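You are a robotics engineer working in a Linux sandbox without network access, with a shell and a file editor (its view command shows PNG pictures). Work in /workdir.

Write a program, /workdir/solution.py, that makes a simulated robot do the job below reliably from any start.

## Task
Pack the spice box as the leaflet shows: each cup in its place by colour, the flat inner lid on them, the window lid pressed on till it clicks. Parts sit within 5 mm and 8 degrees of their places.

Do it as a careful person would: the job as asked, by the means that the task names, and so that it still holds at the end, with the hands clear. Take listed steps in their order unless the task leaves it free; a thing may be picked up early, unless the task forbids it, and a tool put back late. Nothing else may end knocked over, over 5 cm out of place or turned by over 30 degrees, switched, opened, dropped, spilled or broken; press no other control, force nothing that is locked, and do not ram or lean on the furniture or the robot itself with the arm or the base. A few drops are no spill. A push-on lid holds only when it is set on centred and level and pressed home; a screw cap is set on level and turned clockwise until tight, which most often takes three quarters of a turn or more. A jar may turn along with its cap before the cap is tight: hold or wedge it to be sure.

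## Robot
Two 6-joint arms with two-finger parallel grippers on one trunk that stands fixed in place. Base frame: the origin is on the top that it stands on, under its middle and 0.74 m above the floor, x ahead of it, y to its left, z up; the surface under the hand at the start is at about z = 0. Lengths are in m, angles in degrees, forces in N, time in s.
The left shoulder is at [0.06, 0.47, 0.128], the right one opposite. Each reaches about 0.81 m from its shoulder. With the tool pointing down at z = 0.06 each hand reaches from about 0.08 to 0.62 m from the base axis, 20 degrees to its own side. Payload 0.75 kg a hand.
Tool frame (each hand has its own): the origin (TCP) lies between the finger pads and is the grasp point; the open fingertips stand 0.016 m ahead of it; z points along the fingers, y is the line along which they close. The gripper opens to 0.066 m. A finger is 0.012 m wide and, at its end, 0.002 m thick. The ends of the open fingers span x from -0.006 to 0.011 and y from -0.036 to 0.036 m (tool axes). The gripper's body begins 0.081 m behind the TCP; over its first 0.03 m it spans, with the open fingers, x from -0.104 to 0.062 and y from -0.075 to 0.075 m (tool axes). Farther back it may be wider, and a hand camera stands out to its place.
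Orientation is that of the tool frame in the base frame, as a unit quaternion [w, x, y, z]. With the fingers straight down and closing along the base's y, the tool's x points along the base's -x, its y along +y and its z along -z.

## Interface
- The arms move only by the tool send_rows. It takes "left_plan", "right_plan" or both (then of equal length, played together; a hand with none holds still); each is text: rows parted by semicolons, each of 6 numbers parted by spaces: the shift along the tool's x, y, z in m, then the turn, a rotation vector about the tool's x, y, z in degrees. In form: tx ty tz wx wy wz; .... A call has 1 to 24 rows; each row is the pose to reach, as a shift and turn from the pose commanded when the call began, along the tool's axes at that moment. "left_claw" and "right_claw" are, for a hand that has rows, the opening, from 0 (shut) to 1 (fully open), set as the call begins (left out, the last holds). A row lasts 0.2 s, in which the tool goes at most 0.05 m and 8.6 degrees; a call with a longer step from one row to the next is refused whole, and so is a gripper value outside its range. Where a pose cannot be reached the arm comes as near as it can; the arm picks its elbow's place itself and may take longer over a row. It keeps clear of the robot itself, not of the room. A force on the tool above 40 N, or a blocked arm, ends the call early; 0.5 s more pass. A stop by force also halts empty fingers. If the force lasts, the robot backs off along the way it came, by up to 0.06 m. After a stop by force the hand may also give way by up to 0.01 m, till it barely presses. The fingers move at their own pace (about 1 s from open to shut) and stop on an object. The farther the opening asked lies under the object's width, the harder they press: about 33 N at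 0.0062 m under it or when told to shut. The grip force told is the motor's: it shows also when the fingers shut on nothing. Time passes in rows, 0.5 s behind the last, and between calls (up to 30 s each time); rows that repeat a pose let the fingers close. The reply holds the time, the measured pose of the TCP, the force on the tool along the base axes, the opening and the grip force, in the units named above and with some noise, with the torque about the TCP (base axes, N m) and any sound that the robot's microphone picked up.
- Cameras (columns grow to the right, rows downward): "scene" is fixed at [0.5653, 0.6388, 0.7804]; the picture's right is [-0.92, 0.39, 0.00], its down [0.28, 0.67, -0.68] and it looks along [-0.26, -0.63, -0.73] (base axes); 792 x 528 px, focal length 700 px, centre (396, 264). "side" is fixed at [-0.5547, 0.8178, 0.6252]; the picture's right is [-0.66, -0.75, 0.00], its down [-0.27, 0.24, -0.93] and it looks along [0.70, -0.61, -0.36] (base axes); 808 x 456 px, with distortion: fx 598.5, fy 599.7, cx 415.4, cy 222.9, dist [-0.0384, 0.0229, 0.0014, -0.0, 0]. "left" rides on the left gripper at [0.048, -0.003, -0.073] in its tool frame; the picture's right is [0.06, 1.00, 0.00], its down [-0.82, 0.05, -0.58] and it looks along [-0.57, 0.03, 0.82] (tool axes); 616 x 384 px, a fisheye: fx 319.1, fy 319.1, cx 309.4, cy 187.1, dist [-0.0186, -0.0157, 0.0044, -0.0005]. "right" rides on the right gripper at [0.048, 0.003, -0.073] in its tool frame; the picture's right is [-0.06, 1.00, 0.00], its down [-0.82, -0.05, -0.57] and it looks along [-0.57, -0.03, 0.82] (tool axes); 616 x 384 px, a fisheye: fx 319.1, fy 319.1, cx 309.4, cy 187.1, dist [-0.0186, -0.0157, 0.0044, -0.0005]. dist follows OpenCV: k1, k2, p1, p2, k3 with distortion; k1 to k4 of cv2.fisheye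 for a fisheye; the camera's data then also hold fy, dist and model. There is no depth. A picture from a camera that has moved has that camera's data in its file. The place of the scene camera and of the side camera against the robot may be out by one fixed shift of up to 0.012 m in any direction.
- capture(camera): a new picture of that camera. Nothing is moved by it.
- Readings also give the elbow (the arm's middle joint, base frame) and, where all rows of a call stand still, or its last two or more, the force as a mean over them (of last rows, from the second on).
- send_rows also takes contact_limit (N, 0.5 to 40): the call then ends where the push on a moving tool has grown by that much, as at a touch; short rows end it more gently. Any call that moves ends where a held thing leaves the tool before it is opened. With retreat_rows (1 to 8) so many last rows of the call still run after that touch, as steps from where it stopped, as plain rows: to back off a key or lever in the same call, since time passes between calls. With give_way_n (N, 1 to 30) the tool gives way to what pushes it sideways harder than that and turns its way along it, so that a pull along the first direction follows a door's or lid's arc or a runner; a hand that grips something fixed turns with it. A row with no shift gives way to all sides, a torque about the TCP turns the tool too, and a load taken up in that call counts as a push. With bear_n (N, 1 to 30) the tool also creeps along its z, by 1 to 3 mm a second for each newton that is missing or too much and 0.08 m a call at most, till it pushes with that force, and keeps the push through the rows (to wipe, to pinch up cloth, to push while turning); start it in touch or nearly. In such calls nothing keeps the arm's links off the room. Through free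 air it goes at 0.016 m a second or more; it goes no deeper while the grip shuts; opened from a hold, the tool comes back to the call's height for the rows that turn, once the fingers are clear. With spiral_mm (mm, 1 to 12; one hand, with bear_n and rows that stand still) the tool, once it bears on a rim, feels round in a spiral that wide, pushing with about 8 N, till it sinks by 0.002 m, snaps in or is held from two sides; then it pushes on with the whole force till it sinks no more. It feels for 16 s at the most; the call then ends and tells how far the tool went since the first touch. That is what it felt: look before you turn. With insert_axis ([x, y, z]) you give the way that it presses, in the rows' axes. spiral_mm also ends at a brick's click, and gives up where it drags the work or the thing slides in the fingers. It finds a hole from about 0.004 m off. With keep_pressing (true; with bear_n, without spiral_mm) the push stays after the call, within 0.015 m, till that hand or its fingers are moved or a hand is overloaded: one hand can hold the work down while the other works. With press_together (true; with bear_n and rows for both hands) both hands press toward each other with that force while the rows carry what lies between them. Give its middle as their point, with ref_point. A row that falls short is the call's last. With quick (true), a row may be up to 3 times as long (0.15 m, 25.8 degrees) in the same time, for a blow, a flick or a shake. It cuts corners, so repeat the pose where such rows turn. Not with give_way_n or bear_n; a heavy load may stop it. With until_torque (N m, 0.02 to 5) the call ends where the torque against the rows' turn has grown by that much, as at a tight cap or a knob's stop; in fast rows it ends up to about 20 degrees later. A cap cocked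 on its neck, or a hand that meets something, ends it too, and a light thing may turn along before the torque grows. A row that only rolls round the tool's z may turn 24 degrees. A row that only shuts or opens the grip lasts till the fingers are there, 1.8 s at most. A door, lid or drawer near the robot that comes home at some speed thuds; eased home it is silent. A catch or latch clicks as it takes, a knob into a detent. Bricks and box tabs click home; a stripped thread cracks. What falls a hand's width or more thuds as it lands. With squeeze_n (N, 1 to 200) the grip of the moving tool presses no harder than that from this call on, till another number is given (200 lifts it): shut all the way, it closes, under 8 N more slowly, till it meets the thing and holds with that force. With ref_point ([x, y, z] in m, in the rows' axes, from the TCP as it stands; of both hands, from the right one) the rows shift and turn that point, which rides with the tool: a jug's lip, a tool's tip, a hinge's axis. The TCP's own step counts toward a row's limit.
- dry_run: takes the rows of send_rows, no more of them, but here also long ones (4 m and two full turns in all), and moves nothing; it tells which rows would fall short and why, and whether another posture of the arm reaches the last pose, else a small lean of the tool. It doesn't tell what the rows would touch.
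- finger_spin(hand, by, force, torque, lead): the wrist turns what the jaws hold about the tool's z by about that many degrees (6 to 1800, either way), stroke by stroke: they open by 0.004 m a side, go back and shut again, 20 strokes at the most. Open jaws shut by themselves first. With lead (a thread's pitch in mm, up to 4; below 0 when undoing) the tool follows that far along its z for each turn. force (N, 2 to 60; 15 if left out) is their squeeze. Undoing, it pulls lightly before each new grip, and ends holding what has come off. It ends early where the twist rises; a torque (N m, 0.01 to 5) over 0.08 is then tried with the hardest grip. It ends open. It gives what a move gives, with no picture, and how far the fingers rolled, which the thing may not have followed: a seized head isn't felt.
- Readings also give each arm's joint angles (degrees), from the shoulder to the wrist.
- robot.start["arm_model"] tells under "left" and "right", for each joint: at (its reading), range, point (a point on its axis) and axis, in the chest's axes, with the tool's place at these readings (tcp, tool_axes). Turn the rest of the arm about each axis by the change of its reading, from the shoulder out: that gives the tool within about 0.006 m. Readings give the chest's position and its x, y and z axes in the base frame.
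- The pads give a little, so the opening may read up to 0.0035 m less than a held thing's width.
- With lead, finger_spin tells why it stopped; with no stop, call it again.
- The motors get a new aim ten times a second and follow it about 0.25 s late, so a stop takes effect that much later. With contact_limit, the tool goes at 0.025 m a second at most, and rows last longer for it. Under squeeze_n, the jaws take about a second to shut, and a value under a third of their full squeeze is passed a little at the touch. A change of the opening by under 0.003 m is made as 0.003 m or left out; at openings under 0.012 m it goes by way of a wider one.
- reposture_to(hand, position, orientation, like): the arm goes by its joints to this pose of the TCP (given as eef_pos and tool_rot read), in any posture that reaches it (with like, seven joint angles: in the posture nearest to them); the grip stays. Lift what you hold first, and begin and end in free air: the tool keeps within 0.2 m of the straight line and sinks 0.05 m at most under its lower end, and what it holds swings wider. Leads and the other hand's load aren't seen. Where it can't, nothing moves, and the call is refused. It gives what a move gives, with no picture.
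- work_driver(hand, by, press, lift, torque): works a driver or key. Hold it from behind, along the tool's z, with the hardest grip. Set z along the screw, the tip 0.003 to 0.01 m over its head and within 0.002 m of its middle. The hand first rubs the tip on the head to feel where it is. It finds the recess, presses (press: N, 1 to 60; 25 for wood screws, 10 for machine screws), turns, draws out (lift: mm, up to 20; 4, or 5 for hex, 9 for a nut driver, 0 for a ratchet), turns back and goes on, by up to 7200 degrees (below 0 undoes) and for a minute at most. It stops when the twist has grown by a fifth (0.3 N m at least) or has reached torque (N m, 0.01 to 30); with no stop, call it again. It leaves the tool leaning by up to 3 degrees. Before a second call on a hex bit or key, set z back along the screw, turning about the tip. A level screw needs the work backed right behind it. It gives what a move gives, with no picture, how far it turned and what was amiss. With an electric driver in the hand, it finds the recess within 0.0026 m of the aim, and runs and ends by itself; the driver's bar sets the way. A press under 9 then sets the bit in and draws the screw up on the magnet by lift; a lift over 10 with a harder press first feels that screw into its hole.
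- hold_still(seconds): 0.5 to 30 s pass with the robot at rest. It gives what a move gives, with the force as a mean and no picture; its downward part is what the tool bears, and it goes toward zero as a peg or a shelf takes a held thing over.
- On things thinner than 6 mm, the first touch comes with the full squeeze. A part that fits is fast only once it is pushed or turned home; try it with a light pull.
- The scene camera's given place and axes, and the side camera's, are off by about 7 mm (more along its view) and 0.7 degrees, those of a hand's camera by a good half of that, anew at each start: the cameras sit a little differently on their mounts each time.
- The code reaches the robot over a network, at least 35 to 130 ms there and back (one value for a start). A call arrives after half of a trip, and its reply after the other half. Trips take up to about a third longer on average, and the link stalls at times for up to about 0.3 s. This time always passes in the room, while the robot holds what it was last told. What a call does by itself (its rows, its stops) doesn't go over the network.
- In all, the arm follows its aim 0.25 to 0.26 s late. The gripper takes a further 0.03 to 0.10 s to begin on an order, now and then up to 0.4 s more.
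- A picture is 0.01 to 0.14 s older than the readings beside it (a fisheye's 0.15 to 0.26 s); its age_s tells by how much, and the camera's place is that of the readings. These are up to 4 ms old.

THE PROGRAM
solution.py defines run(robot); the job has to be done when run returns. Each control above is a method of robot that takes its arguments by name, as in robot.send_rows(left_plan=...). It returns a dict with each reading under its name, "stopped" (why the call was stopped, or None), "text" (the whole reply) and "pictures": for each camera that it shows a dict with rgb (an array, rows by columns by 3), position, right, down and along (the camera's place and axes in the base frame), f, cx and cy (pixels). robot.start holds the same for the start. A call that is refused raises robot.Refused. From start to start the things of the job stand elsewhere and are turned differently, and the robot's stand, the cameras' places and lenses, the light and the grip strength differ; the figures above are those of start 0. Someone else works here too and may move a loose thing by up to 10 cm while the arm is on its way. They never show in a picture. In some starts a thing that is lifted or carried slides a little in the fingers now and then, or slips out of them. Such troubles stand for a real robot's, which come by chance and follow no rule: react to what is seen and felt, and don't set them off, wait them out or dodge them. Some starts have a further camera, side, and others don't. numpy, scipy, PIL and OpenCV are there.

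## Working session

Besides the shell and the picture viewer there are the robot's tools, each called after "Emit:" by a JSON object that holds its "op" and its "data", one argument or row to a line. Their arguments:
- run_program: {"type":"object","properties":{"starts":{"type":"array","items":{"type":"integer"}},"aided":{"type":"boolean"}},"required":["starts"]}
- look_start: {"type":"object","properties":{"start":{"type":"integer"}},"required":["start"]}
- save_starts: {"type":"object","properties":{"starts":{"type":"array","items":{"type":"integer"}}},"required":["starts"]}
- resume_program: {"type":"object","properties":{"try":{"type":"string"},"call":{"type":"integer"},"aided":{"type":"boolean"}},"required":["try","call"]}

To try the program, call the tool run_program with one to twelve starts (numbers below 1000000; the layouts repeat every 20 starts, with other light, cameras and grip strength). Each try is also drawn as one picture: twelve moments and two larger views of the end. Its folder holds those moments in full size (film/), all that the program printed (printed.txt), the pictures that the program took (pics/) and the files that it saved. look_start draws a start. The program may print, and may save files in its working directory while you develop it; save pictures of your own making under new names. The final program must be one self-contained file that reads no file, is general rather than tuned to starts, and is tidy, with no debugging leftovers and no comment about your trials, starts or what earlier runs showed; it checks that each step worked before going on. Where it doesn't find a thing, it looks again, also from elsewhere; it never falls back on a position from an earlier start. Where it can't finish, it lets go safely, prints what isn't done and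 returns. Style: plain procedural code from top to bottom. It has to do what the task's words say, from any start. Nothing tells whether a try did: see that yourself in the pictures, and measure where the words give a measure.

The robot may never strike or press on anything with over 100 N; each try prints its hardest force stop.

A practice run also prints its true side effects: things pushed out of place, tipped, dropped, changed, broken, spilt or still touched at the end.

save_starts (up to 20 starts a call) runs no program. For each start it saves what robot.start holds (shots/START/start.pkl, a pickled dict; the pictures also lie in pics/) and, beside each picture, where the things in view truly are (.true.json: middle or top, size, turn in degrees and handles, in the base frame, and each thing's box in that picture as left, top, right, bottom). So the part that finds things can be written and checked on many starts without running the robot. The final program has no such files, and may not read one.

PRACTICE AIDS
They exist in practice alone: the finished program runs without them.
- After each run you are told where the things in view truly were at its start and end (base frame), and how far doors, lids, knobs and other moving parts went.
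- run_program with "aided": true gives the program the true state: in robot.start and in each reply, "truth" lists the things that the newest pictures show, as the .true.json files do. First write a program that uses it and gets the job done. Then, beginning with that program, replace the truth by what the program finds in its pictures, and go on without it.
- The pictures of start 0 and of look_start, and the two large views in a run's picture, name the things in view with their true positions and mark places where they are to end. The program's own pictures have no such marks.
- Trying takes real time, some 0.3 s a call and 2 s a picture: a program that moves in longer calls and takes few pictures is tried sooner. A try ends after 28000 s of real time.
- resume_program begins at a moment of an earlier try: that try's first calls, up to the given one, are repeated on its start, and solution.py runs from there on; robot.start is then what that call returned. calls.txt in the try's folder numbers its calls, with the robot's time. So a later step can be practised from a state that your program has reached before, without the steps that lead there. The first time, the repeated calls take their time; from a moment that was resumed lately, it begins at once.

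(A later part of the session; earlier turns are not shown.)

Emit:
{"op": "run_program", "data": {
  "starts": [810000,810001,810002,810003,810004,810005,810006,810007,810008,810009]
}}

```text
start 810000: the program ran to its end; ended at 675 s after 686 calls; force stops 0; side effects: none; picture: runs/025_start810000/film.png
truly, at the start (base frame, m): spice box middle [0.348, -0.064, 0.024], turned -91.0 degrees; turmeric cup middle [0.27, 0.101, 0.022], turned 89.0 degrees; chilli powder cup middle [0.35, 0.242, 0.022], turned 89.0 degrees; cardamom cup middle [0.423, 0.098, 0.022], turned 89.0 degrees; urad dal cup middle [0.272, 0.196, 0.022], turned 89.0 degrees; mustard seed cup middle [0.427, 0.288, 0.022], turned 89.0 degrees; masoor dal cup middle [0.348, 0.146, 0.022], turned 89.0 degrees; cumin cup middle [0.27, 0.309, 0.022], turned -167.0 degrees; flat inner lid middle [0.498, -0.465, 0.016], turned 94.0 degrees; window lid middle [0.364, -0.314, 0.033], turned 94.0 degrees; spice cup tray middle [0.347, 0.194, 0.006], turned -91.0 degrees; spice box leaflet middle [0.615, 0.075, 0.133], turned -92.0 degrees; lid board middle [0.427, -0.386, 0.004], turned -86.0 degrees; blue napkin middle [0.342, 0.469, 0.014], its own corners [[0.364, 0.5, 0.001], [0.417, 0.448, 0.002], [0.39, 0.417, 0.009], [0.25, 0.551, 0.001]], 33% lying open
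truly, at the end (base frame, m): spice box middle [0.351, -0.061, 0.024], turned -91.0 degrees; turmeric cup middle [0.352, -0.061, 0.021], turned 122.0 degrees; chilli powder cup middle [0.41, -0.062, 0.021], turned 64.0 degrees; cardamom cup middle [0.382, -0.112, 0.021], turned -11.0 degrees; urad dal cup middle [0.324, -0.112, 0.021], turned 114.0 degrees; mustard seed cup middle [0.292, -0.063, 0.021], turned 54.0 degrees; masoor dal cup middle [0.322, -0.009, 0.021], turned 8.0 degrees; cumin cup middle [0.38, -0.01, 0.021], turned -128.0 degrees; flat inner lid middle [0.352, -0.061, 0.047], turned 110.0 degrees; window lid middle [0.351, -0.061, 0.062], turned 102.0 degrees; spice cup tray middle [0.347, 0.194, 0.006], turned -91.0 degrees; blue napkin middle [0.342, 0.469, 0.014], its own corners [[0.364, 0.5, 0.001], [0.417, 0.448, 0.002], [0.39, 0.417, 0.009], [0.25, 0.551, 0.001]], 33% lying open; lid board middle [0.427, -0.386, 0.004], turned -86.0 degrees; spice box leaflet middle [0.615, 0.075, 0.133], turned -92.0 degrees
The spice box is packed and its window lid has clicked home.

start 810001: the program ran to its end; ended at 693 s after 693 calls; force stops 0; side effects: none; picture: runs/025_start810001/film.png
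truly, at the start (base frame, m): spice box middle [0.325, -0.07, 0.024], turned -90.0 degrees; turmeric cup middle [0.263, 0.115, 0.022], turned 97.0 degrees; chilli powder cup middle [0.341, 0.242, 0.022], turned 92.0 degrees; cardamom cup middle [0.422, 0.102, 0.022], turned 92.0 degrees; urad dal cup middle [0.251, 0.198, 0.022], turned -131.0 degrees; mustard seed cup middle [0.415, 0.292, 0.022], turned 92.0 degrees; masoor dal cup middle [0.344, 0.146, 0.022], turned 92.0 degrees; cumin cup middle [0.262, 0.286, 0.022], turned 92.0 degrees; flat inner lid middle [0.477, -0.481, 0.016], turned -179.0 degrees; window lid middle [0.317, -0.289, 0.033], turned 90.0 degrees; spice cup tray middle [0.34, 0.194, 0.006], turned -88.0 degrees; lid board middle [0.375, -0.365, 0.004], turned -90.0 degrees; spice box leaflet middle [0.62, 0.04, 0.133], turned -90.0 degrees; blue napkin middle [0.343, 0.469, 0.014], its own corners [[0.364, 0.499, 0.001], [0.418, 0.447, 0.002], [0.39, 0.417, 0.009], [0.251, 0.551, 0.001]], 33% lying open
truly, at the end (base frame, m): spice box middle [0.326, -0.069, 0.024], turned -90.0 degrees; turmeric cup middle [0.325, -0.07, 0.021], turned 117.0 degrees; chilli powder cup middle [0.384, -0.07, 0.021], turned 58.0 degrees; cardamom cup middle [0.356, -0.12, 0.021], turned -11.0 degrees; urad dal cup middle [0.298, -0.121, 0.021], turned -114.0 degrees; mustard seed cup middle [0.268, -0.069, 0.021], turned 52.0 degrees; masoor dal cup middle [0.299, -0.016, 0.021], turned 7.0 degrees; cumin cup middle [0.356, -0.018, 0.021], turned 121.0 degrees; flat inner lid middle [0.326, -0.069, 0.047], turned -163.0 degrees; window lid middle [0.326, -0.069, 0.062], turned 96.0 degrees; spice cup tray middle [0.34, 0.194, 0.006], turned -88.0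 degrees; lid board middle [0.375, -0.365, 0.004], turned -90.0 degrees; blue napkin middle [0.343, 0.469, 0.014], its own corners [[0.364, 0.499, 0.001], [0.418, 0.447, 0.002], [0.39, 0.417, 0.009], [0.251, 0.551, 0.001]], 33% lying open
The spice box is packed and its window lid has clicked home.

start 810002: the program ran to its end; ended at 756 s after 779 calls; force stops 0; side effects: none; picture: runs/025_start810002/film.png
truly, at the start (base frame, m): spice box middle [0.325, -0.021, 0.024], turned -179.0 degrees; turmeric cup middle [0.22, 0.155, 0.022], turned 90.0 degrees; chilli powder cup middle [0.297, 0.298, 0.022], turned 90.0 degrees; cardamom cup middle [0.373, 0.155, 0.022], turned 90.0 degrees; urad dal cup middle [0.22, 0.25, 0.022], turned 90.0 degrees; mustard seed cup middle [0.387, 0.345, 0.022], turned 86.0 degrees; masoor dal cup middle [0.297, 0.202, 0.022], turned 90.0 degrees; cumin cup middle [0.22, 0.345, 0.022], turned 90.0 degrees; flat inner lid middle [0.468, -0.476, 0.016], turned -144.0 degrees; window lid middle [0.28, -0.244, 0.033], turned 92.0 degrees; spice cup tray middle [0.295, 0.25, 0.006], turned -90.0 degrees; spice box leaflet middle [0.57, 0.09, 0.133], turned -90.0 degrees; lid board middle [0.342, -0.318, 0.004], turned -88.0 degrees; blue napkin middle [0.293, 0.519, 0.014], its own corners [[0.314, 0.549, 0.001], [0.368, 0.497, 0.002], [0.34, 0.467, 0.009], [0.201, 0.601, 0.001]], 33% lying open; folded red t-shirt middle [0.112, -0.669, 0.031], turned -89.0 degrees; folded teal t-shirt middle [0.115, -0.665, 0.01], turned -91.0 degrees
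truly, at the end (base frame, m): spice box middle [0.327, -0.018, 0.024], turned -180.0 degrees; turmeric cup middle [0.328, -0.017, 0.021], turned 116.0 degrees; chilli powder cup middle [0.386, -0.018, 0.021], turned 56.0 degrees; cardamom cup middle [0.357, -0.069, 0.021], turned -15.0 degrees; urad dal cup middle [0.299, -0.069, 0.021], turned 108.0 degrees; mustard seed cup middle [0.269, -0.017, 0.021], turned 45.0 degrees; masoor dal cup middle [0.3, 0.034, 0.021], turned 176.0 degrees; cumin cup middle [0.357, 0.031, 0.021], turned 120.0 degrees; flat inner lid middle [0.328, -0.017, 0.047], turned -125.0 degrees; window lid middle [0.327, -0.018, 0.062], turned 97.0 degrees; spice cup tray middle [0.295, 0.25, 0.006], turned -90.0 degrees; lid board middle [0.342, -0.318, 0.004], turned -88.0 degrees; blue napkin middle [0.293, 0.519, 0.014], its own corners [[0.314, 0.549, 0.001], [0.368, 0.497, 0.002], [0.34, 0.467, 0.009], [0.201, 0.601, 0.001]], 33% lying open; spice box leaflet middle [0.57, 0.09, 0.133], turned -90.0 degrees
The spice box is packed and its window lid has clicked home.

start 810003: the program ran to its end; ended at 631 s after 698 calls; force stops 0; side effects: none; picture: runs/025_start810003/film.png
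truly, at the start (base frame, m): spice box middle [0.283, -0.064, 0.024], turned 175.0 degrees; turmeric cup middle [0.248, 0.117, 0.022], turned 86.0 degrees; chilli powder cup middle [0.336, 0.253, 0.022], turned 86.0 degrees; cardamom cup middle [0.401, 0.105, 0.022], turned 86.0 degrees; urad dal cup middle [0.256, 0.212, 0.022], turned 86.0 degrees; mustard seed cup middle [0.416, 0.294, 0.022], turned 86.0 degrees; masoor dal cup middle [0.329, 0.158, 0.022], turned 86.0 degrees; cumin cup middle [0.263, 0.306, 0.022], turned 86.0 degrees; flat inner lid middle [0.443, -0.507, 0.016], turned 6.0 degrees; window lid middle [0.317, -0.289, 0.033], turned 90.0 degrees; spice cup tray middle [0.331, 0.206, 0.006], turned -94.0 degrees; spice box leaflet middle [0.618, 0.056, 0.133], turned -90.0 degrees; lid board middle [0.375, -0.365, 0.004], turned -90.0 degrees; blue napkin middle [0.342, 0.469, 0.014], its own corners [[0.364, 0.5, 0.001], [0.417, 0.448, 0.002], [0.39, 0.417, 0.009], [0.25, 0.551, 0.001]], 33% lying open
truly, at the end (base frame, m): spice box middle [0.285, -0.062, 0.024], turned 175.0 degrees; turmeric cup middle [0.284, -0.063, 0.021], turned 116.0 degrees; chilli powder cup middle [0.344, -0.062, 0.021], turned 49.0 degrees; cardamom cup middle [0.314, -0.111, 0.021], turned -15.0 degrees; urad dal cup middle [0.257, -0.113, 0.021], turned 104.0 degrees; mustard seed cup middle [0.226, -0.063, 0.021], turned 47.0 degrees; masoor dal cup middle [0.257, -0.013, 0.021], turned 3.0 degrees; cumin cup middle [0.314, -0.012, 0.021], turned 119.0 degrees; flat inner lid middle [0.285, -0.061, 0.047], turned 26.0 degrees; window lid middle [0.285, -0.062, 0.062], turned 98.0 degrees; spice cup tray middle [0.331, 0.206, 0.006], turned -94.0 degrees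; lid board middle [0.375, -0.365, 0.004], turned -90.0 degrees; blue napkin middle [0.342, 0.469, 0.014], its own corners [[0.364, 0.5, 0.001], [0.417, 0.448, 0.002], [0.39, 0.417, 0.009], [0.25, 0.551, 0.001]], 33% lying open
The spice box is packed and its window lid has clicked home.

start 810004: the program ran to its end; ended at 663 s after 720 calls; force stops 0; side effects: none; picture: runs/025_start810004/film.png
truly, at the start (base frame, m): spice box middle [0.275, -0.02, 0.024], turned -90.0 degrees; turmeric cup middle [0.223, 0.145, 0.022], turned 90.0 degrees; chilli powder cup middle [0.3, 0.274, 0.022], turned 90.0 degrees; cardamom cup middle [0.376, 0.146, 0.022], turned 90.0 degrees; urad dal cup middle [0.222, 0.24, 0.022], turned 90.0 degrees; mustard seed cup middle [0.352, 0.354, 0.022], turned -18.0 degrees; masoor dal cup middle [0.3, 0.192, 0.022], turned 90.0 degrees; cumin cup middle [0.222, 0.335, 0.022], turned 90.0 degrees; flat inner lid middle [0.421, -0.451, 0.016], turned 96.0 degrees; window lid middle [0.282, -0.244, 0.033], turned 91.0 degrees; spice cup tray middle [0.297, 0.241, 0.006], turned -90.0 degrees; lid board middle [0.342, -0.319, 0.004], turned -89.0 degrees; spice box leaflet middle [0.57, 0.098, 0.133], turned -90.0 degrees; folded red t-shirt middle [0.112, -0.669, 0.031], turned -89.0 degrees; folded teal t-shirt middle [0.115, -0.665, 0.01], turned -91.0 degrees; blue napkin middle [0.293, 0.519, 0.014], its own corners [[0.314, 0.549, 0.001], [0.368, 0.497, 0.002], [0.34, 0.467, 0.009], [0.201, 0.601, 0.001]], 33% lying open
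truly, at the end (base frame, m): spice box middle [0.276, -0.018, 0.024], turned -90.0 degrees; turmeric cup middle [0.276, -0.017, 0.021], turned 120.0 degrees; chilli powder cup middle [0.335, -0.017, 0.021], turned 57.0 degrees; cardamom cup middle [0.307, -0.069, 0.021], turned -62.0 degrees; urad dal cup middle [0.249, -0.069, 0.021], turned 109.0 degrees; mustard seed cup middle [0.217, -0.017, 0.021], turned -61.0 degrees; masoor dal cup middle [0.249, 0.035, 0.021], turned 6.0 degrees; cumin cup middle [0.305, 0.034, 0.021], turned 85.0 degrees; flat inner lid middle [0.276, -0.017, 0.047], turned 117.0 degrees; window lid middle [0.276, -0.018, 0.062], turned 97.0 degrees; spice cup tray middle [0.297, 0.241, 0.006], turned -90.0 degrees; lid board middle [0.342, -0.319, 0.004], turned -89.0 degrees; blue napkin middle [0.293, 0.519, 0.014], its own corners [[0.314, 0.549, 0.001], [0.368, 0.497, 0.002], [0.34, 0.467, 0.009], [0.201, 0.601, 0.001]], 33% lying open; spice box leaflet middle [0.57, 0.098, 0.133], turned -90.0 degrees
The spice box is packed and its window lid has clicked home.

start 810005: the program ran to its end; ended at 716 s after 718 calls; force stops 0; side effects: none; picture: runs/025_start810005/film.png
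truly, at the start (base frame, m): spice box middle [0.305, -0.121, 0.024], turned -5.0 degrees; turmeric cup middle [0.234, 0.066, 0.022], turned 89.0 degrees; chilli powder cup middle [0.314, 0.207, 0.022], turned 89.0 degrees; cardamom cup middle [0.391, 0.047, 0.022], turned -170.0 degrees; urad dal cup middle [0.218, 0.164, 0.022], turned -63.0 degrees; mustard seed cup middle [0.391, 0.252, 0.022], turned 89.0 degrees; masoor dal cup middle [0.312, 0.111, 0.022], turned 89.0 degrees; cumin cup middle [0.228, 0.247, 0.022], turned 177.0 degrees; flat inner lid middle [0.376, -0.589, 0.016], turned 171.0 degrees; window lid middle [0.336, -0.368, 0.033], turned -177.0 degrees; spice cup tray middle [0.311, 0.159, 0.006], turned -91.0 degrees; spice box leaflet middle [0.572, 0.021, 0.133], turned -90.0 degrees; blue napkin middle [0.293, 0.419, 0.014], its own corners [[0.314, 0.449, 0.001], [0.368, 0.397, 0.002], [0.34, 0.367, 0.009], [0.201, 0.501, 0.001]], 33% lying open; lid board middle [0.355, -0.439, 0.004], turned -93.0 degrees
truly, at the end (base frame, m): spice box middle [0.307, -0.119, 0.024], turned -5.0 degrees; turmeric cup middle [0.306, -0.12, 0.021], turned 55.0 degrees; chilli powder cup middle [0.365, -0.12, 0.021], turned 57.0 degrees; cardamom cup middle [0.337, -0.17, 0.021], turned 79.0 degrees; urad dal cup middle [0.279, -0.172, 0.021], turned -43.0 degrees; mustard seed cup middle [0.248, -0.12, 0.021], turned 55.0 degrees; masoor dal cup middle [0.279, -0.067, 0.021], turned 6.0 degrees; cumin cup middle [0.337, -0.069, 0.021], turned -150.0 degrees; flat inner lid middle [0.307, -0.119, 0.047], turned -170.0 degrees; window lid middle [0.307, -0.119, 0.062], turned -168.0 degrees; spice cup tray middle [0.311, 0.159, 0.006], turned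 -91.0 degrees; blue napkin middle [0.293, 0.419, 0.014], its own corners [[0.314, 0.449, 0.001], [0.368, 0.397, 0.002], [0.34, 0.367, 0.009], [0.201, 0.501, 0.001]], 33% lying open; lid board middle [0.355, -0.439, 0.004], turned -93.0 degrees; spice box leaflet middle [0.572, 0.021, 0.133], turned -90.0 degrees
The spice box is packed and its window lid has clicked home.

start 810006: the program ran to its end; ended at 627 s after 703 calls; force stops 0; side effects: none; picture: runs/025_start810006/film.png
truly, at the start (base frame, m): spice box middle [0.39, -0.067, 0.024], turned 177.0 degrees; turmeric cup middle [0.287, 0.107, 0.022], turned 94.0 degrees; chilli powder cup middle [0.355, 0.254, 0.022], turned 94.0 degrees; cardamom cup middle [0.44, 0.116, 0.022], turned 94.0 degrees; urad dal cup middle [0.281, 0.202, 0.022], turned 94.0 degrees; mustard seed cup middle [0.428, 0.306, 0.022], turned 94.0 degrees; masoor dal cup middle [0.361, 0.159, 0.022], turned 94.0 degrees; cumin cup middle [0.275, 0.296, 0.022], turned 94.0 degrees; flat inner lid middle [0.455, -0.455, 0.016], turned 86.0 degrees; window lid middle [0.342, -0.288, 0.033], turned 86.0 degrees; spice cup tray middle [0.356, 0.206, 0.006], turned -86.0 degrees; lid board middle [0.395, -0.368, 0.004], turned -94.0 degrees; spice box leaflet middle [0.616, 0.07, 0.133], turned -89.0 degrees; blue napkin middle [0.342, 0.469, 0.014], its own corners [[0.364, 0.5, 0.001], [0.417, 0.448, 0.002], [0.39, 0.417, 0.009], [0.25, 0.551, 0.001]], 33% lying open
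truly, at the end (base frame, m): spice box middle [0.391, -0.064, 0.024], turned 178.0 degrees; turmeric cup middle [0.392, -0.064, 0.021], turned 129.0 degrees; chilli powder cup middle [0.45, -0.063, 0.021], turned 67.0 degrees; cardamom cup middle [0.421, -0.116, 0.021], turned 21.0 degrees; urad dal cup middle [0.365, -0.117, 0.021], turned 121.0 degrees; mustard seed cup middle [0.333, -0.065, 0.021], turned 63.0 degrees; masoor dal cup middle [0.362, -0.013, 0.021], turned 15.0 degrees; cumin cup middle [0.42, -0.013, 0.021], turned 134.0 degrees; flat inner lid middle [0.391, -0.064, 0.047], turned 102.0 degrees; window lid middle [0.391, -0.064, 0.062], turned 92.0 degrees; spice cup tray middle [0.356, 0.206, 0.006], turned -86.0 degrees; lid board middle [0.395, -0.368, 0.004], turned -94.0 degrees; blue napkin middle [0.342, 0.469, 0.014], its own corners [[0.364, 0.5, 0.001], [0.417, 0.448, 0.002], [0.39, 0.417, 0.009], [0.25, 0.551, 0.001]], 33% lying open
The spice box is packed and its window lid has clicked home.

start 810007: the program ran to its end; ended at 800 s after 790 calls; force stops 0; side effects: none; picture: runs/025_start810007/film.png
truly, at the start (base frame, m): spice box middle [0.33, -0.061, 0.024], turned -92.0 degrees; turmeric cup middle [0.264, 0.098, 0.022], turned 90.0 degrees; chilli powder cup middle [0.341, 0.241, 0.022], turned 90.0 degrees; cardamom cup middle [0.417, 0.098, 0.022], turned 90.0 degrees; urad dal cup middle [0.264, 0.193, 0.022], turned 90.0 degrees; mustard seed cup middle [0.417, 0.288, 0.022], turned 90.0 degrees; masoor dal cup middle [0.341, 0.145, 0.022], turned 90.0 degrees; cumin cup middle [0.264, 0.288, 0.022], turned 90.0 degrees; flat inner lid middle [0.499, -0.49, 0.016], turned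 -180.0 degrees; window lid middle [0.334, -0.286, 0.033], turned 88.0 degrees; spice cup tray middle [0.339, 0.193, 0.006], turned -90.0 degrees; spice box leaflet middle [0.62, 0.04, 0.133], turned -90.0 degrees; lid board middle [0.39, -0.363, 0.004], turned -92.0 degrees; blue napkin middle [0.342, 0.469, 0.014], its own corners [[0.364, 0.5, 0.001], [0.417, 0.448, 0.002], [0.39, 0.417, 0.009], [0.25, 0.551, 0.001]], 33% lying open
truly, at the end (base frame, m): spice box middle [0.331, -0.061, 0.024], turned -92.0 degrees; turmeric cup middle [0.33, -0.06, 0.021], turned -3.0 degrees; chilli powder cup middle [0.39, -0.059, 0.021], turned -165.0 degrees; cardamom cup middle [0.362, -0.11, 0.021], turned -12.0 degrees; urad dal cup middle [0.304, -0.113, 0.021], turned 118.0 degrees; mustard seed cup middle [0.273, -0.06, 0.021], turned 46.0 degrees; masoor dal cup middle [0.304, -0.008, 0.021], turned 4.0 degrees; cumin cup middle [0.36, -0.009, 0.021], turned 127.0 degrees; flat inner lid middle [0.331, -0.061, 0.047], turned -162.0 degrees; window lid middle [0.331, -0.061, 0.062], turned 95.0 degrees; spice cup tray middle [0.339, 0.193, 0.006], turned -90.0 degrees; lid board middle [0.39, -0.363, 0.004], turned -92.0 degrees; blue napkin middle [0.342, 0.469, 0.014], its own corners [[0.364, 0.5, 0.001], [0.417, 0.448, 0.002], [0.39, 0.417, 0.009], [0.25, 0.551, 0.001]], 33% lying open
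The spice box is packed and its window lid has clicked home.

start 810008: the program ran to its end; ended at 945 s after 1003 calls; force stops 0; side effects: none; picture: runs/025_start810008/film.png
truly, at the start (base frame, m): spice box middle [0.331, -0.104, 0.024], turned -179.0 degrees; turmeric cup middle [0.302, 0.06, 0.022], turned 91.0 degrees; chilli powder cup middle [0.377, 0.204, 0.022], turned 91.0 degrees; cardamom cup middle [0.455, 0.061, 0.022], turned 91.0 degrees; urad dal cup middle [0.301, 0.155, 0.022], turned 91.0 degrees; mustard seed cup middle [0.453, 0.251, 0.022], turned 91.0 degrees; masoor dal cup middle [0.378, 0.108, 0.022], turned 91.0 degrees; cumin cup middle [0.288, 0.268, 0.022], turned 123.0 degrees; flat inner lid middle [0.438, -0.528, 0.016], turned 84.0 degrees; window lid middle [0.33, -0.357, 0.033], turned 84.0 degrees; spice cup tray middle [0.376, 0.156, 0.006], turned -89.0 degrees; lid board middle [0.38, -0.439, 0.004], turned -96.0 degrees; spice box leaflet middle [0.62, -0.01, 0.133], turned -90.0 degrees; blue napkin middle [0.343, 0.419, 0.014], its own corners [[0.364, 0.449, 0.001], [0.418, 0.397, 0.002], [0.39, 0.367, 0.009], [0.251, 0.501, 0.001]], 33% lying open
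truly, at the end (base frame, m): spice box middle [0.335, -0.107, 0.024], turned -178.0 degrees; turmeric cup middle [0.334, -0.106, 0.021], turned 112.0 degrees; chilli powder cup middle [0.393, -0.107, 0.021], turned -160.0 degrees; cardamom cup middle [0.365, -0.158, 0.021], turned -28.0 degrees; urad dal cup middle [0.307, -0.158, 0.021], turned 107.0 degrees; mustard seed cup middle [0.276, -0.108, 0.021], turned 63.0 degrees; masoor dal cup middle [0.306, -0.055, 0.021], turned 8.0 degrees; cumin cup middle [0.365, -0.056, 0.021], turned 177.0 degrees; flat inner lid middle [0.336, -0.106, 0.047], turned 102.0 degrees; window lid middle [0.335, -0.107, 0.062], turned 94.0 degrees; blue napkin middle [0.343, 0.419, 0.014], its own corners [[0.364, 0.449, 0.001], [0.418, 0.397, 0.002], [0.39, 0.367, 0.009], [0.251, 0.501, 0.001]], 33% lying open; spice cup tray middle [0.376, 0.156, 0.006], turned -89.0 degrees; lid board middle [0.38, -0.439, 0.004], turned -96.0 degrees
The spice box is packed and its window lid has clicked home.

start 810009: the program ran to its end; ended at 609 s after 667 calls; force stops 0; side effects: none; picture: runs/025_start810009/film.png
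truly, at the start (base frame, m): spice box middle [0.271, -0.116, 0.024], turned -86.0 degrees; turmeric cup middle [0.241, 0.056, 0.022], turned 94.0 degrees; chilli powder cup middle [0.307, 0.204, 0.022], turned 94.0 degrees; cardamom cup middle [0.394, 0.067, 0.022], turned 94.0 degrees; urad dal cup middle [0.234, 0.151, 0.022], turned 94.0 degrees; mustard seed cup middle [0.394, 0.273, 0.022], turned -167.0 degrees; masoor dal cup middle [0.314, 0.109, 0.022], turned 94.0 degrees; cumin cup middle [0.227, 0.246, 0.022], turned 94.0 degrees; flat inner lid middle [0.482, -0.595, 0.016], turned 63.0 degrees; window lid middle [0.324, -0.352, 0.033], turned 91.0 degrees; spice cup tray middle [0.309, 0.156, 0.006], turned -86.0 degrees; spice box leaflet middle [0.572, -0.005, 0.133], turned -91.0 degrees; lid board middle [0.382, -0.428, 0.004], turned -89.0 degrees; blue napkin middle [0.292, 0.419, 0.014], its own corners [[0.314, 0.45, 0.001], [0.368, 0.398, 0.002], [0.34, 0.367, 0.009], [0.2, 0.501, 0.001]], 33% lying open
truly, at the end (base frame, m): spice box middle [0.272, -0.114, 0.024], turned -88.0 degrees; turmeric cup middle [0.271, -0.115, 0.021], turned 111.0 degrees; chilli powder cup middle [0.331, -0.116, 0.021], turned 58.0 degrees; cardamom cup middle [0.299, -0.166, 0.021], turned -30.0 degrees; urad dal cup middle [0.243, -0.163, 0.021], turned 109.0 degrees; mustard seed cup middle [0.213, -0.113, 0.021], turned 159.0 degrees; masoor dal cup middle [0.246, -0.061, 0.021], turned 7.0 degrees; cumin cup middle [0.305, -0.065, 0.021], turned 126.0 degrees; flat inner lid middle [0.273, -0.114, 0.047], turned 85.0 degrees; window lid middle [0.272, -0.114, 0.062], turned 101.0 degrees; spice cup tray middle [0.309, 0.156, 0.006], turned -86.0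 degrees; blue napkin middle [0.292, 0.419, 0.014], its own corners [[0.314, 0.45, 0.001], [0.368, 0.398, 0.002], [0.34, 0.367, 0.009], [0.2, 0.501, 0.001]], 33% lying open; lid board middle [0.382, -0.428, 0.004], turned -89.0 degrees; spice box leaflet middle [0.572, -0.005, 0.133], turned -91.0 degrees
The spice box is packed and its window lid has clicked home.
```

```bash
cd /workdir; ls runs | tail -15; for d in runs/025_*; do echo "== $d"; grep -ciE "left the tool|thud|slid" $d/calls.txt; grep -iE "left the tool|thud|slid" $d/calls.txt | cut -c1-250 | head -8; echo "-- printed"; cat $d/printed.txt | cut -c1-220 | tail -12; done
```

```text
020_start8747
024_start164353
024_start700018
024_start700019
024_start700044
025_start810000
025_start810001
025_start810002
025_start810003
025_start810004
025_start810005
025_start810006
025_start810007
025_start810008
025_start810009
== runs/025_start810000
0
-- printed
The spice box is packed and its window lid has clicked home.
== runs/025_start810001
0
-- printed
The spice box is packed and its window lid has clicked home.
== runs/025_start810002
0
-- printed
The spice box is packed and its window lid has clicked home.
== runs/025_start810003
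0
-- printed
The spice box is packed and its window lid has clicked home.
== runs/025_start810004
0
-- printed
The spice box is packed and its window lid has clicked home.
== runs/025_start810005
0
-- printed
The spice box is packed and its window lid has clicked home.
== runs/025_start810006
0
-- printed
The spice box is packed and its window lid has clicked home.
== runs/025_start810007
0
-- printed
The spice box is packed and its window lid has clicked home.
== runs/025_start810008
0
-- printed
The spice box is packed and its window lid has clicked home.
== runs/025_start810009
0
-- printed
The spice box is packed and its window lid has clicked home.
```

```bash
cd /workdir; ls runs/025_start810008 | head; ls runs/025_start810008/film | head -20
```

```text
calls.txt
film
film.png
pics
printed.txt
solution.py
00_0s.png
01_38s.png
02_81s.png
03_118s.png
04_166s.png
05_234s.png
06_323s.png
07_444s.png
08_612s.png
09_722s.png
10_844s.png
11_945s.png
```

```bash
cd /workdir; head -c 1500 runs/025_start810008/calls.txt; echo; wc -l runs/025_*/calls.txt; cat tmp/slips.py; cat tmp/calls.py; cmp solution.py runs/025_start810008/solution.py && echo same
```

```text
1 0.8 s reposture_to
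2 1.6 s reposture_to
3 1.6 s dry_run
4 4.2 s send_rows
5 4.2 s dry_run
6 7.2 s send_rows
7 7.3 s capture
8 7.4 s dry_run
9 12.3 s send_rows
10 12.4 s dry_run
11 14.1 s send_rows
12 14.2 s capture
13 14.3 s dry_run
14 17.0 s send_rows
15 17.1 s capture
16 17.2 s dry_run
17 19.9 s send_rows
18 20.0 s capture
19 27.8 s dry_run
20 30.3 s send_rows
21 30.4 s dry_run
22 32.7 s send_rows
23 32.8 s capture
24 32.9 s dry_run
25 37.9 s send_rows
26 38.0 s dry_run
27 39.1 s send_rows
28 39.2 s capture
29 39.3 s dry_run
30 42.2 s send_rows
31 42.3 s capture
32 46.8 s dry_run
33 49.0 s send_rows
34 49.1 s dry_run
35 52.5 s send_rows
36 52.5 s capture
37 53.7 s dry_run
38 55.2 s send_rows
39 55.3 s capture
40 56.8 s dry_run
41 59.1 s send_rows
42 59.2 s capture
43 59.2 s dry_run
44 61.0 s send_rows
45 61.1 s capture
46 61.1 s dry_run
47 62.3 s send_rows
48 62.4 s capture
49 62.5 s dry_run
50 63.6 s send_rows
51 63.7 s capture
52 66.1 s send_rows
53 66.1 s dry_run
54 67.5 s send_rows
55 67.5 s capture
56 67.7 s dry_run
57 69.5 s send_rows
58 69.6 s dry_run
59 74.1 s send_rows
60 74.2 s capture
61 75.0 s dry_run
62 77.3 s send_rows
63 78.9 s send_rows
64 81.1 s send_rows
65 81.1 s dry_run
66 83.1 s send_rows
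67 83.9 s send_rows
68 84.0 s dry_run
69 85.3 s send_rows
70 85.4 s dry_run
71 88.6 s send_rows
72 88.6 s dry_run
73 91.6 s send_rows
74 91.7 s capture
75 91.8 s dry_run
76 93.6 s send_rows
77 93.7 s capture
78 93.8 s dry_run
79 94.9 s send_rows
80 95.0 s capture
81 
   686 runs/025_start810000/calls.txt
   693 runs/025_start810001/calls.txt
   779 runs/025_start810002/calls.txt
   698 runs/025_start810003/calls.txt
   720 runs/025_start810004/calls.txt
   718 runs/025_start810005/calls.txt
   703 runs/025_start810006/calls.txt
   788 runs/025_start810007/calls.txt
  1003 runs/025_start810008/calls.txt
   667 runs/025_start810009/calls.txt
  7455 total
from off import *
import glob,os
for d in sorted(sum([glob.glob(f'/workdir/runs/{a}_*') for a in sys.argv[1:]],[])):
    L=pickle.load(open(d+'/log.pkl','rb'))
    for i,e in enumerate(L):
        if e[0]=='send_rows' and e[3]['stopped']:
            h='left' if 'left_plan' in e[2] else 'right'
            pv=[x for x in L[:i] if x[0]=='view'][-1]; nv=[x for x in L[i:] if x[0]=='view']
            held=pv[2]['held']; name=held['name'] if held else None
            p0=[x for x in L[:i] if x[0]=='send_rows'][-1][3]
            out=''
            if name:
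                for v in nv[:1]+nv[2:3]:
                    for n,t in v[5].items():
                        if name in n and 'leaflet' not in n: out+=' -> %s tilt %s'%(top(t),t['tilt'])
            print(os.path.basename(d)[4:],e[1],h[0],name,e[3]['stopped'][8:45],'rows',e[2][h+'_plan'].count(';')+1,'from',np.round(p0[h+'_eef_pos'],3),'at',np.round(e[3][h+'_eef_pos'],3),'open',e[3][h+'_opening'],e[3].get('heard'),out)
from off import *
for e in log(sys.argv[1]):
    if e[0] in('send_rows','reposture_to') and int(sys.argv[2])<=e[1]<=int(sys.argv[3]):
        h=e[2].get('hand') or('left' if 'left_plan' in e[2] else 'right'); r=e[3]
        print(e[1],h[0],e[2].get(h+'_plan','').count(';')+1,*(np.round(r[h+'_eef_pos'],4)*1e3).round(1),'|',*np.delete(np.round(r[h+'_joint angles']).astype(int),2),'| F',*np.round(r[h+'_ft_force']).astype(int),'| o',r[h+'_opening'],r.get('heard') or '',(r['stopped'] or '')[:60])
same
```

View /workdir/runs/025_start810008/film.png

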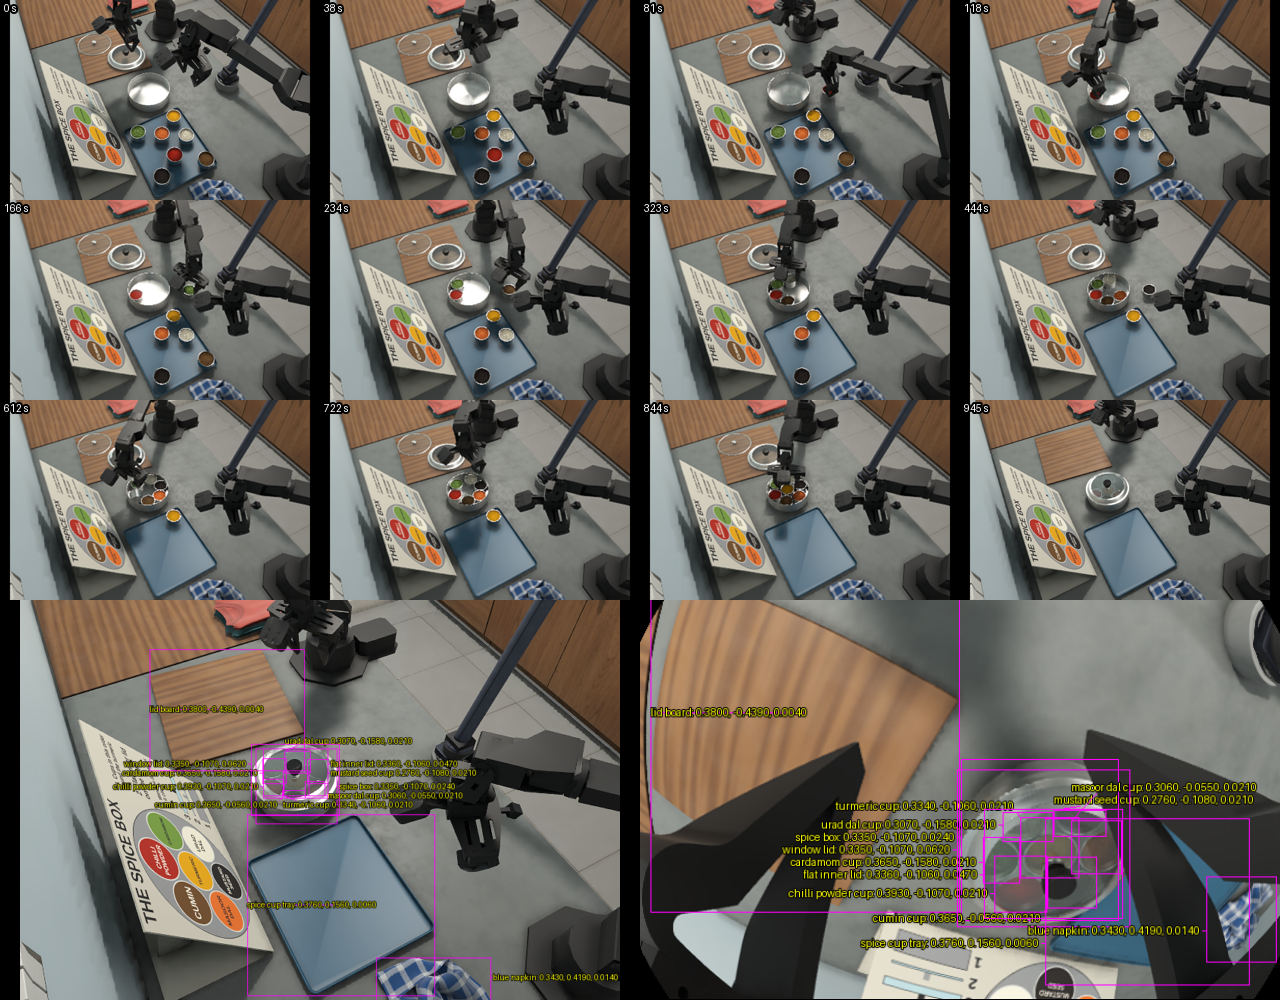

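```bash
cd /workdir; cat runs/025_*/calls.txt | cut -d' ' -f4- | sort | uniq -c | sort -rn | head; echo "-- earlier runs with known slips:"; cat runs/011_start8/calls.txt runs/011_start9/calls.txt 2>/dev/null | cut -d' ' -f4- | sort | uniq -c | sort -rn | head; ls runs/025_start810008/pics | head -8; for d in runs/025_*; do echo $d $(ls $d/pics/*.png $d/pics/*.jpg 2>/dev/null | wc -l) $(tail -1 $d/calls.txt); done; cat tmp/show.py
```

```text
   3426 send_rows
   2481 dry_run
   1524 capture
     24 reposture_to
-- earlier runs with known slips:
    100 send_rows
     61 capture
      6 reposture_to
000_left.json
000_left.png
000_right.json
000_right.png
000_scene.json
000_scene.png
000_side.json
000_side.png
runs/025_start810000 147 686 674.8 s send_rows
runs/025_start810001 146 693 692.7 s send_rows
runs/025_start810002 157 779 756.0 s send_rows
runs/025_start810003 144 698 630.5 s send_rows
runs/025_start810004 153 720 663.5 s send_rows
runs/025_start810005 153 718 715.5 s send_rows
runs/025_start810006 148 703 626.7 s send_rows
runs/025_start810007 160 788 799.8 s send_rows
runs/025_start810008 214 1003 945.3 s send_rows
runs/025_start810009 142 667 608.5 s send_rows
from off import *
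V={v['call']:v for v in views(sys.argv[1])}; ims=[]
for c in map(int,sys.argv[3:]):
    c=min(V,key=lambda k:abs(k-c)); im=V[c]['raw'].copy(); cv2.putText(im,str(c),(5,20),0,.6,(255,255,0),2); ims.append(im)
n=int(sys.argv[2]); save('l.png',mont(ims,n,min(1500//n,750)))
```

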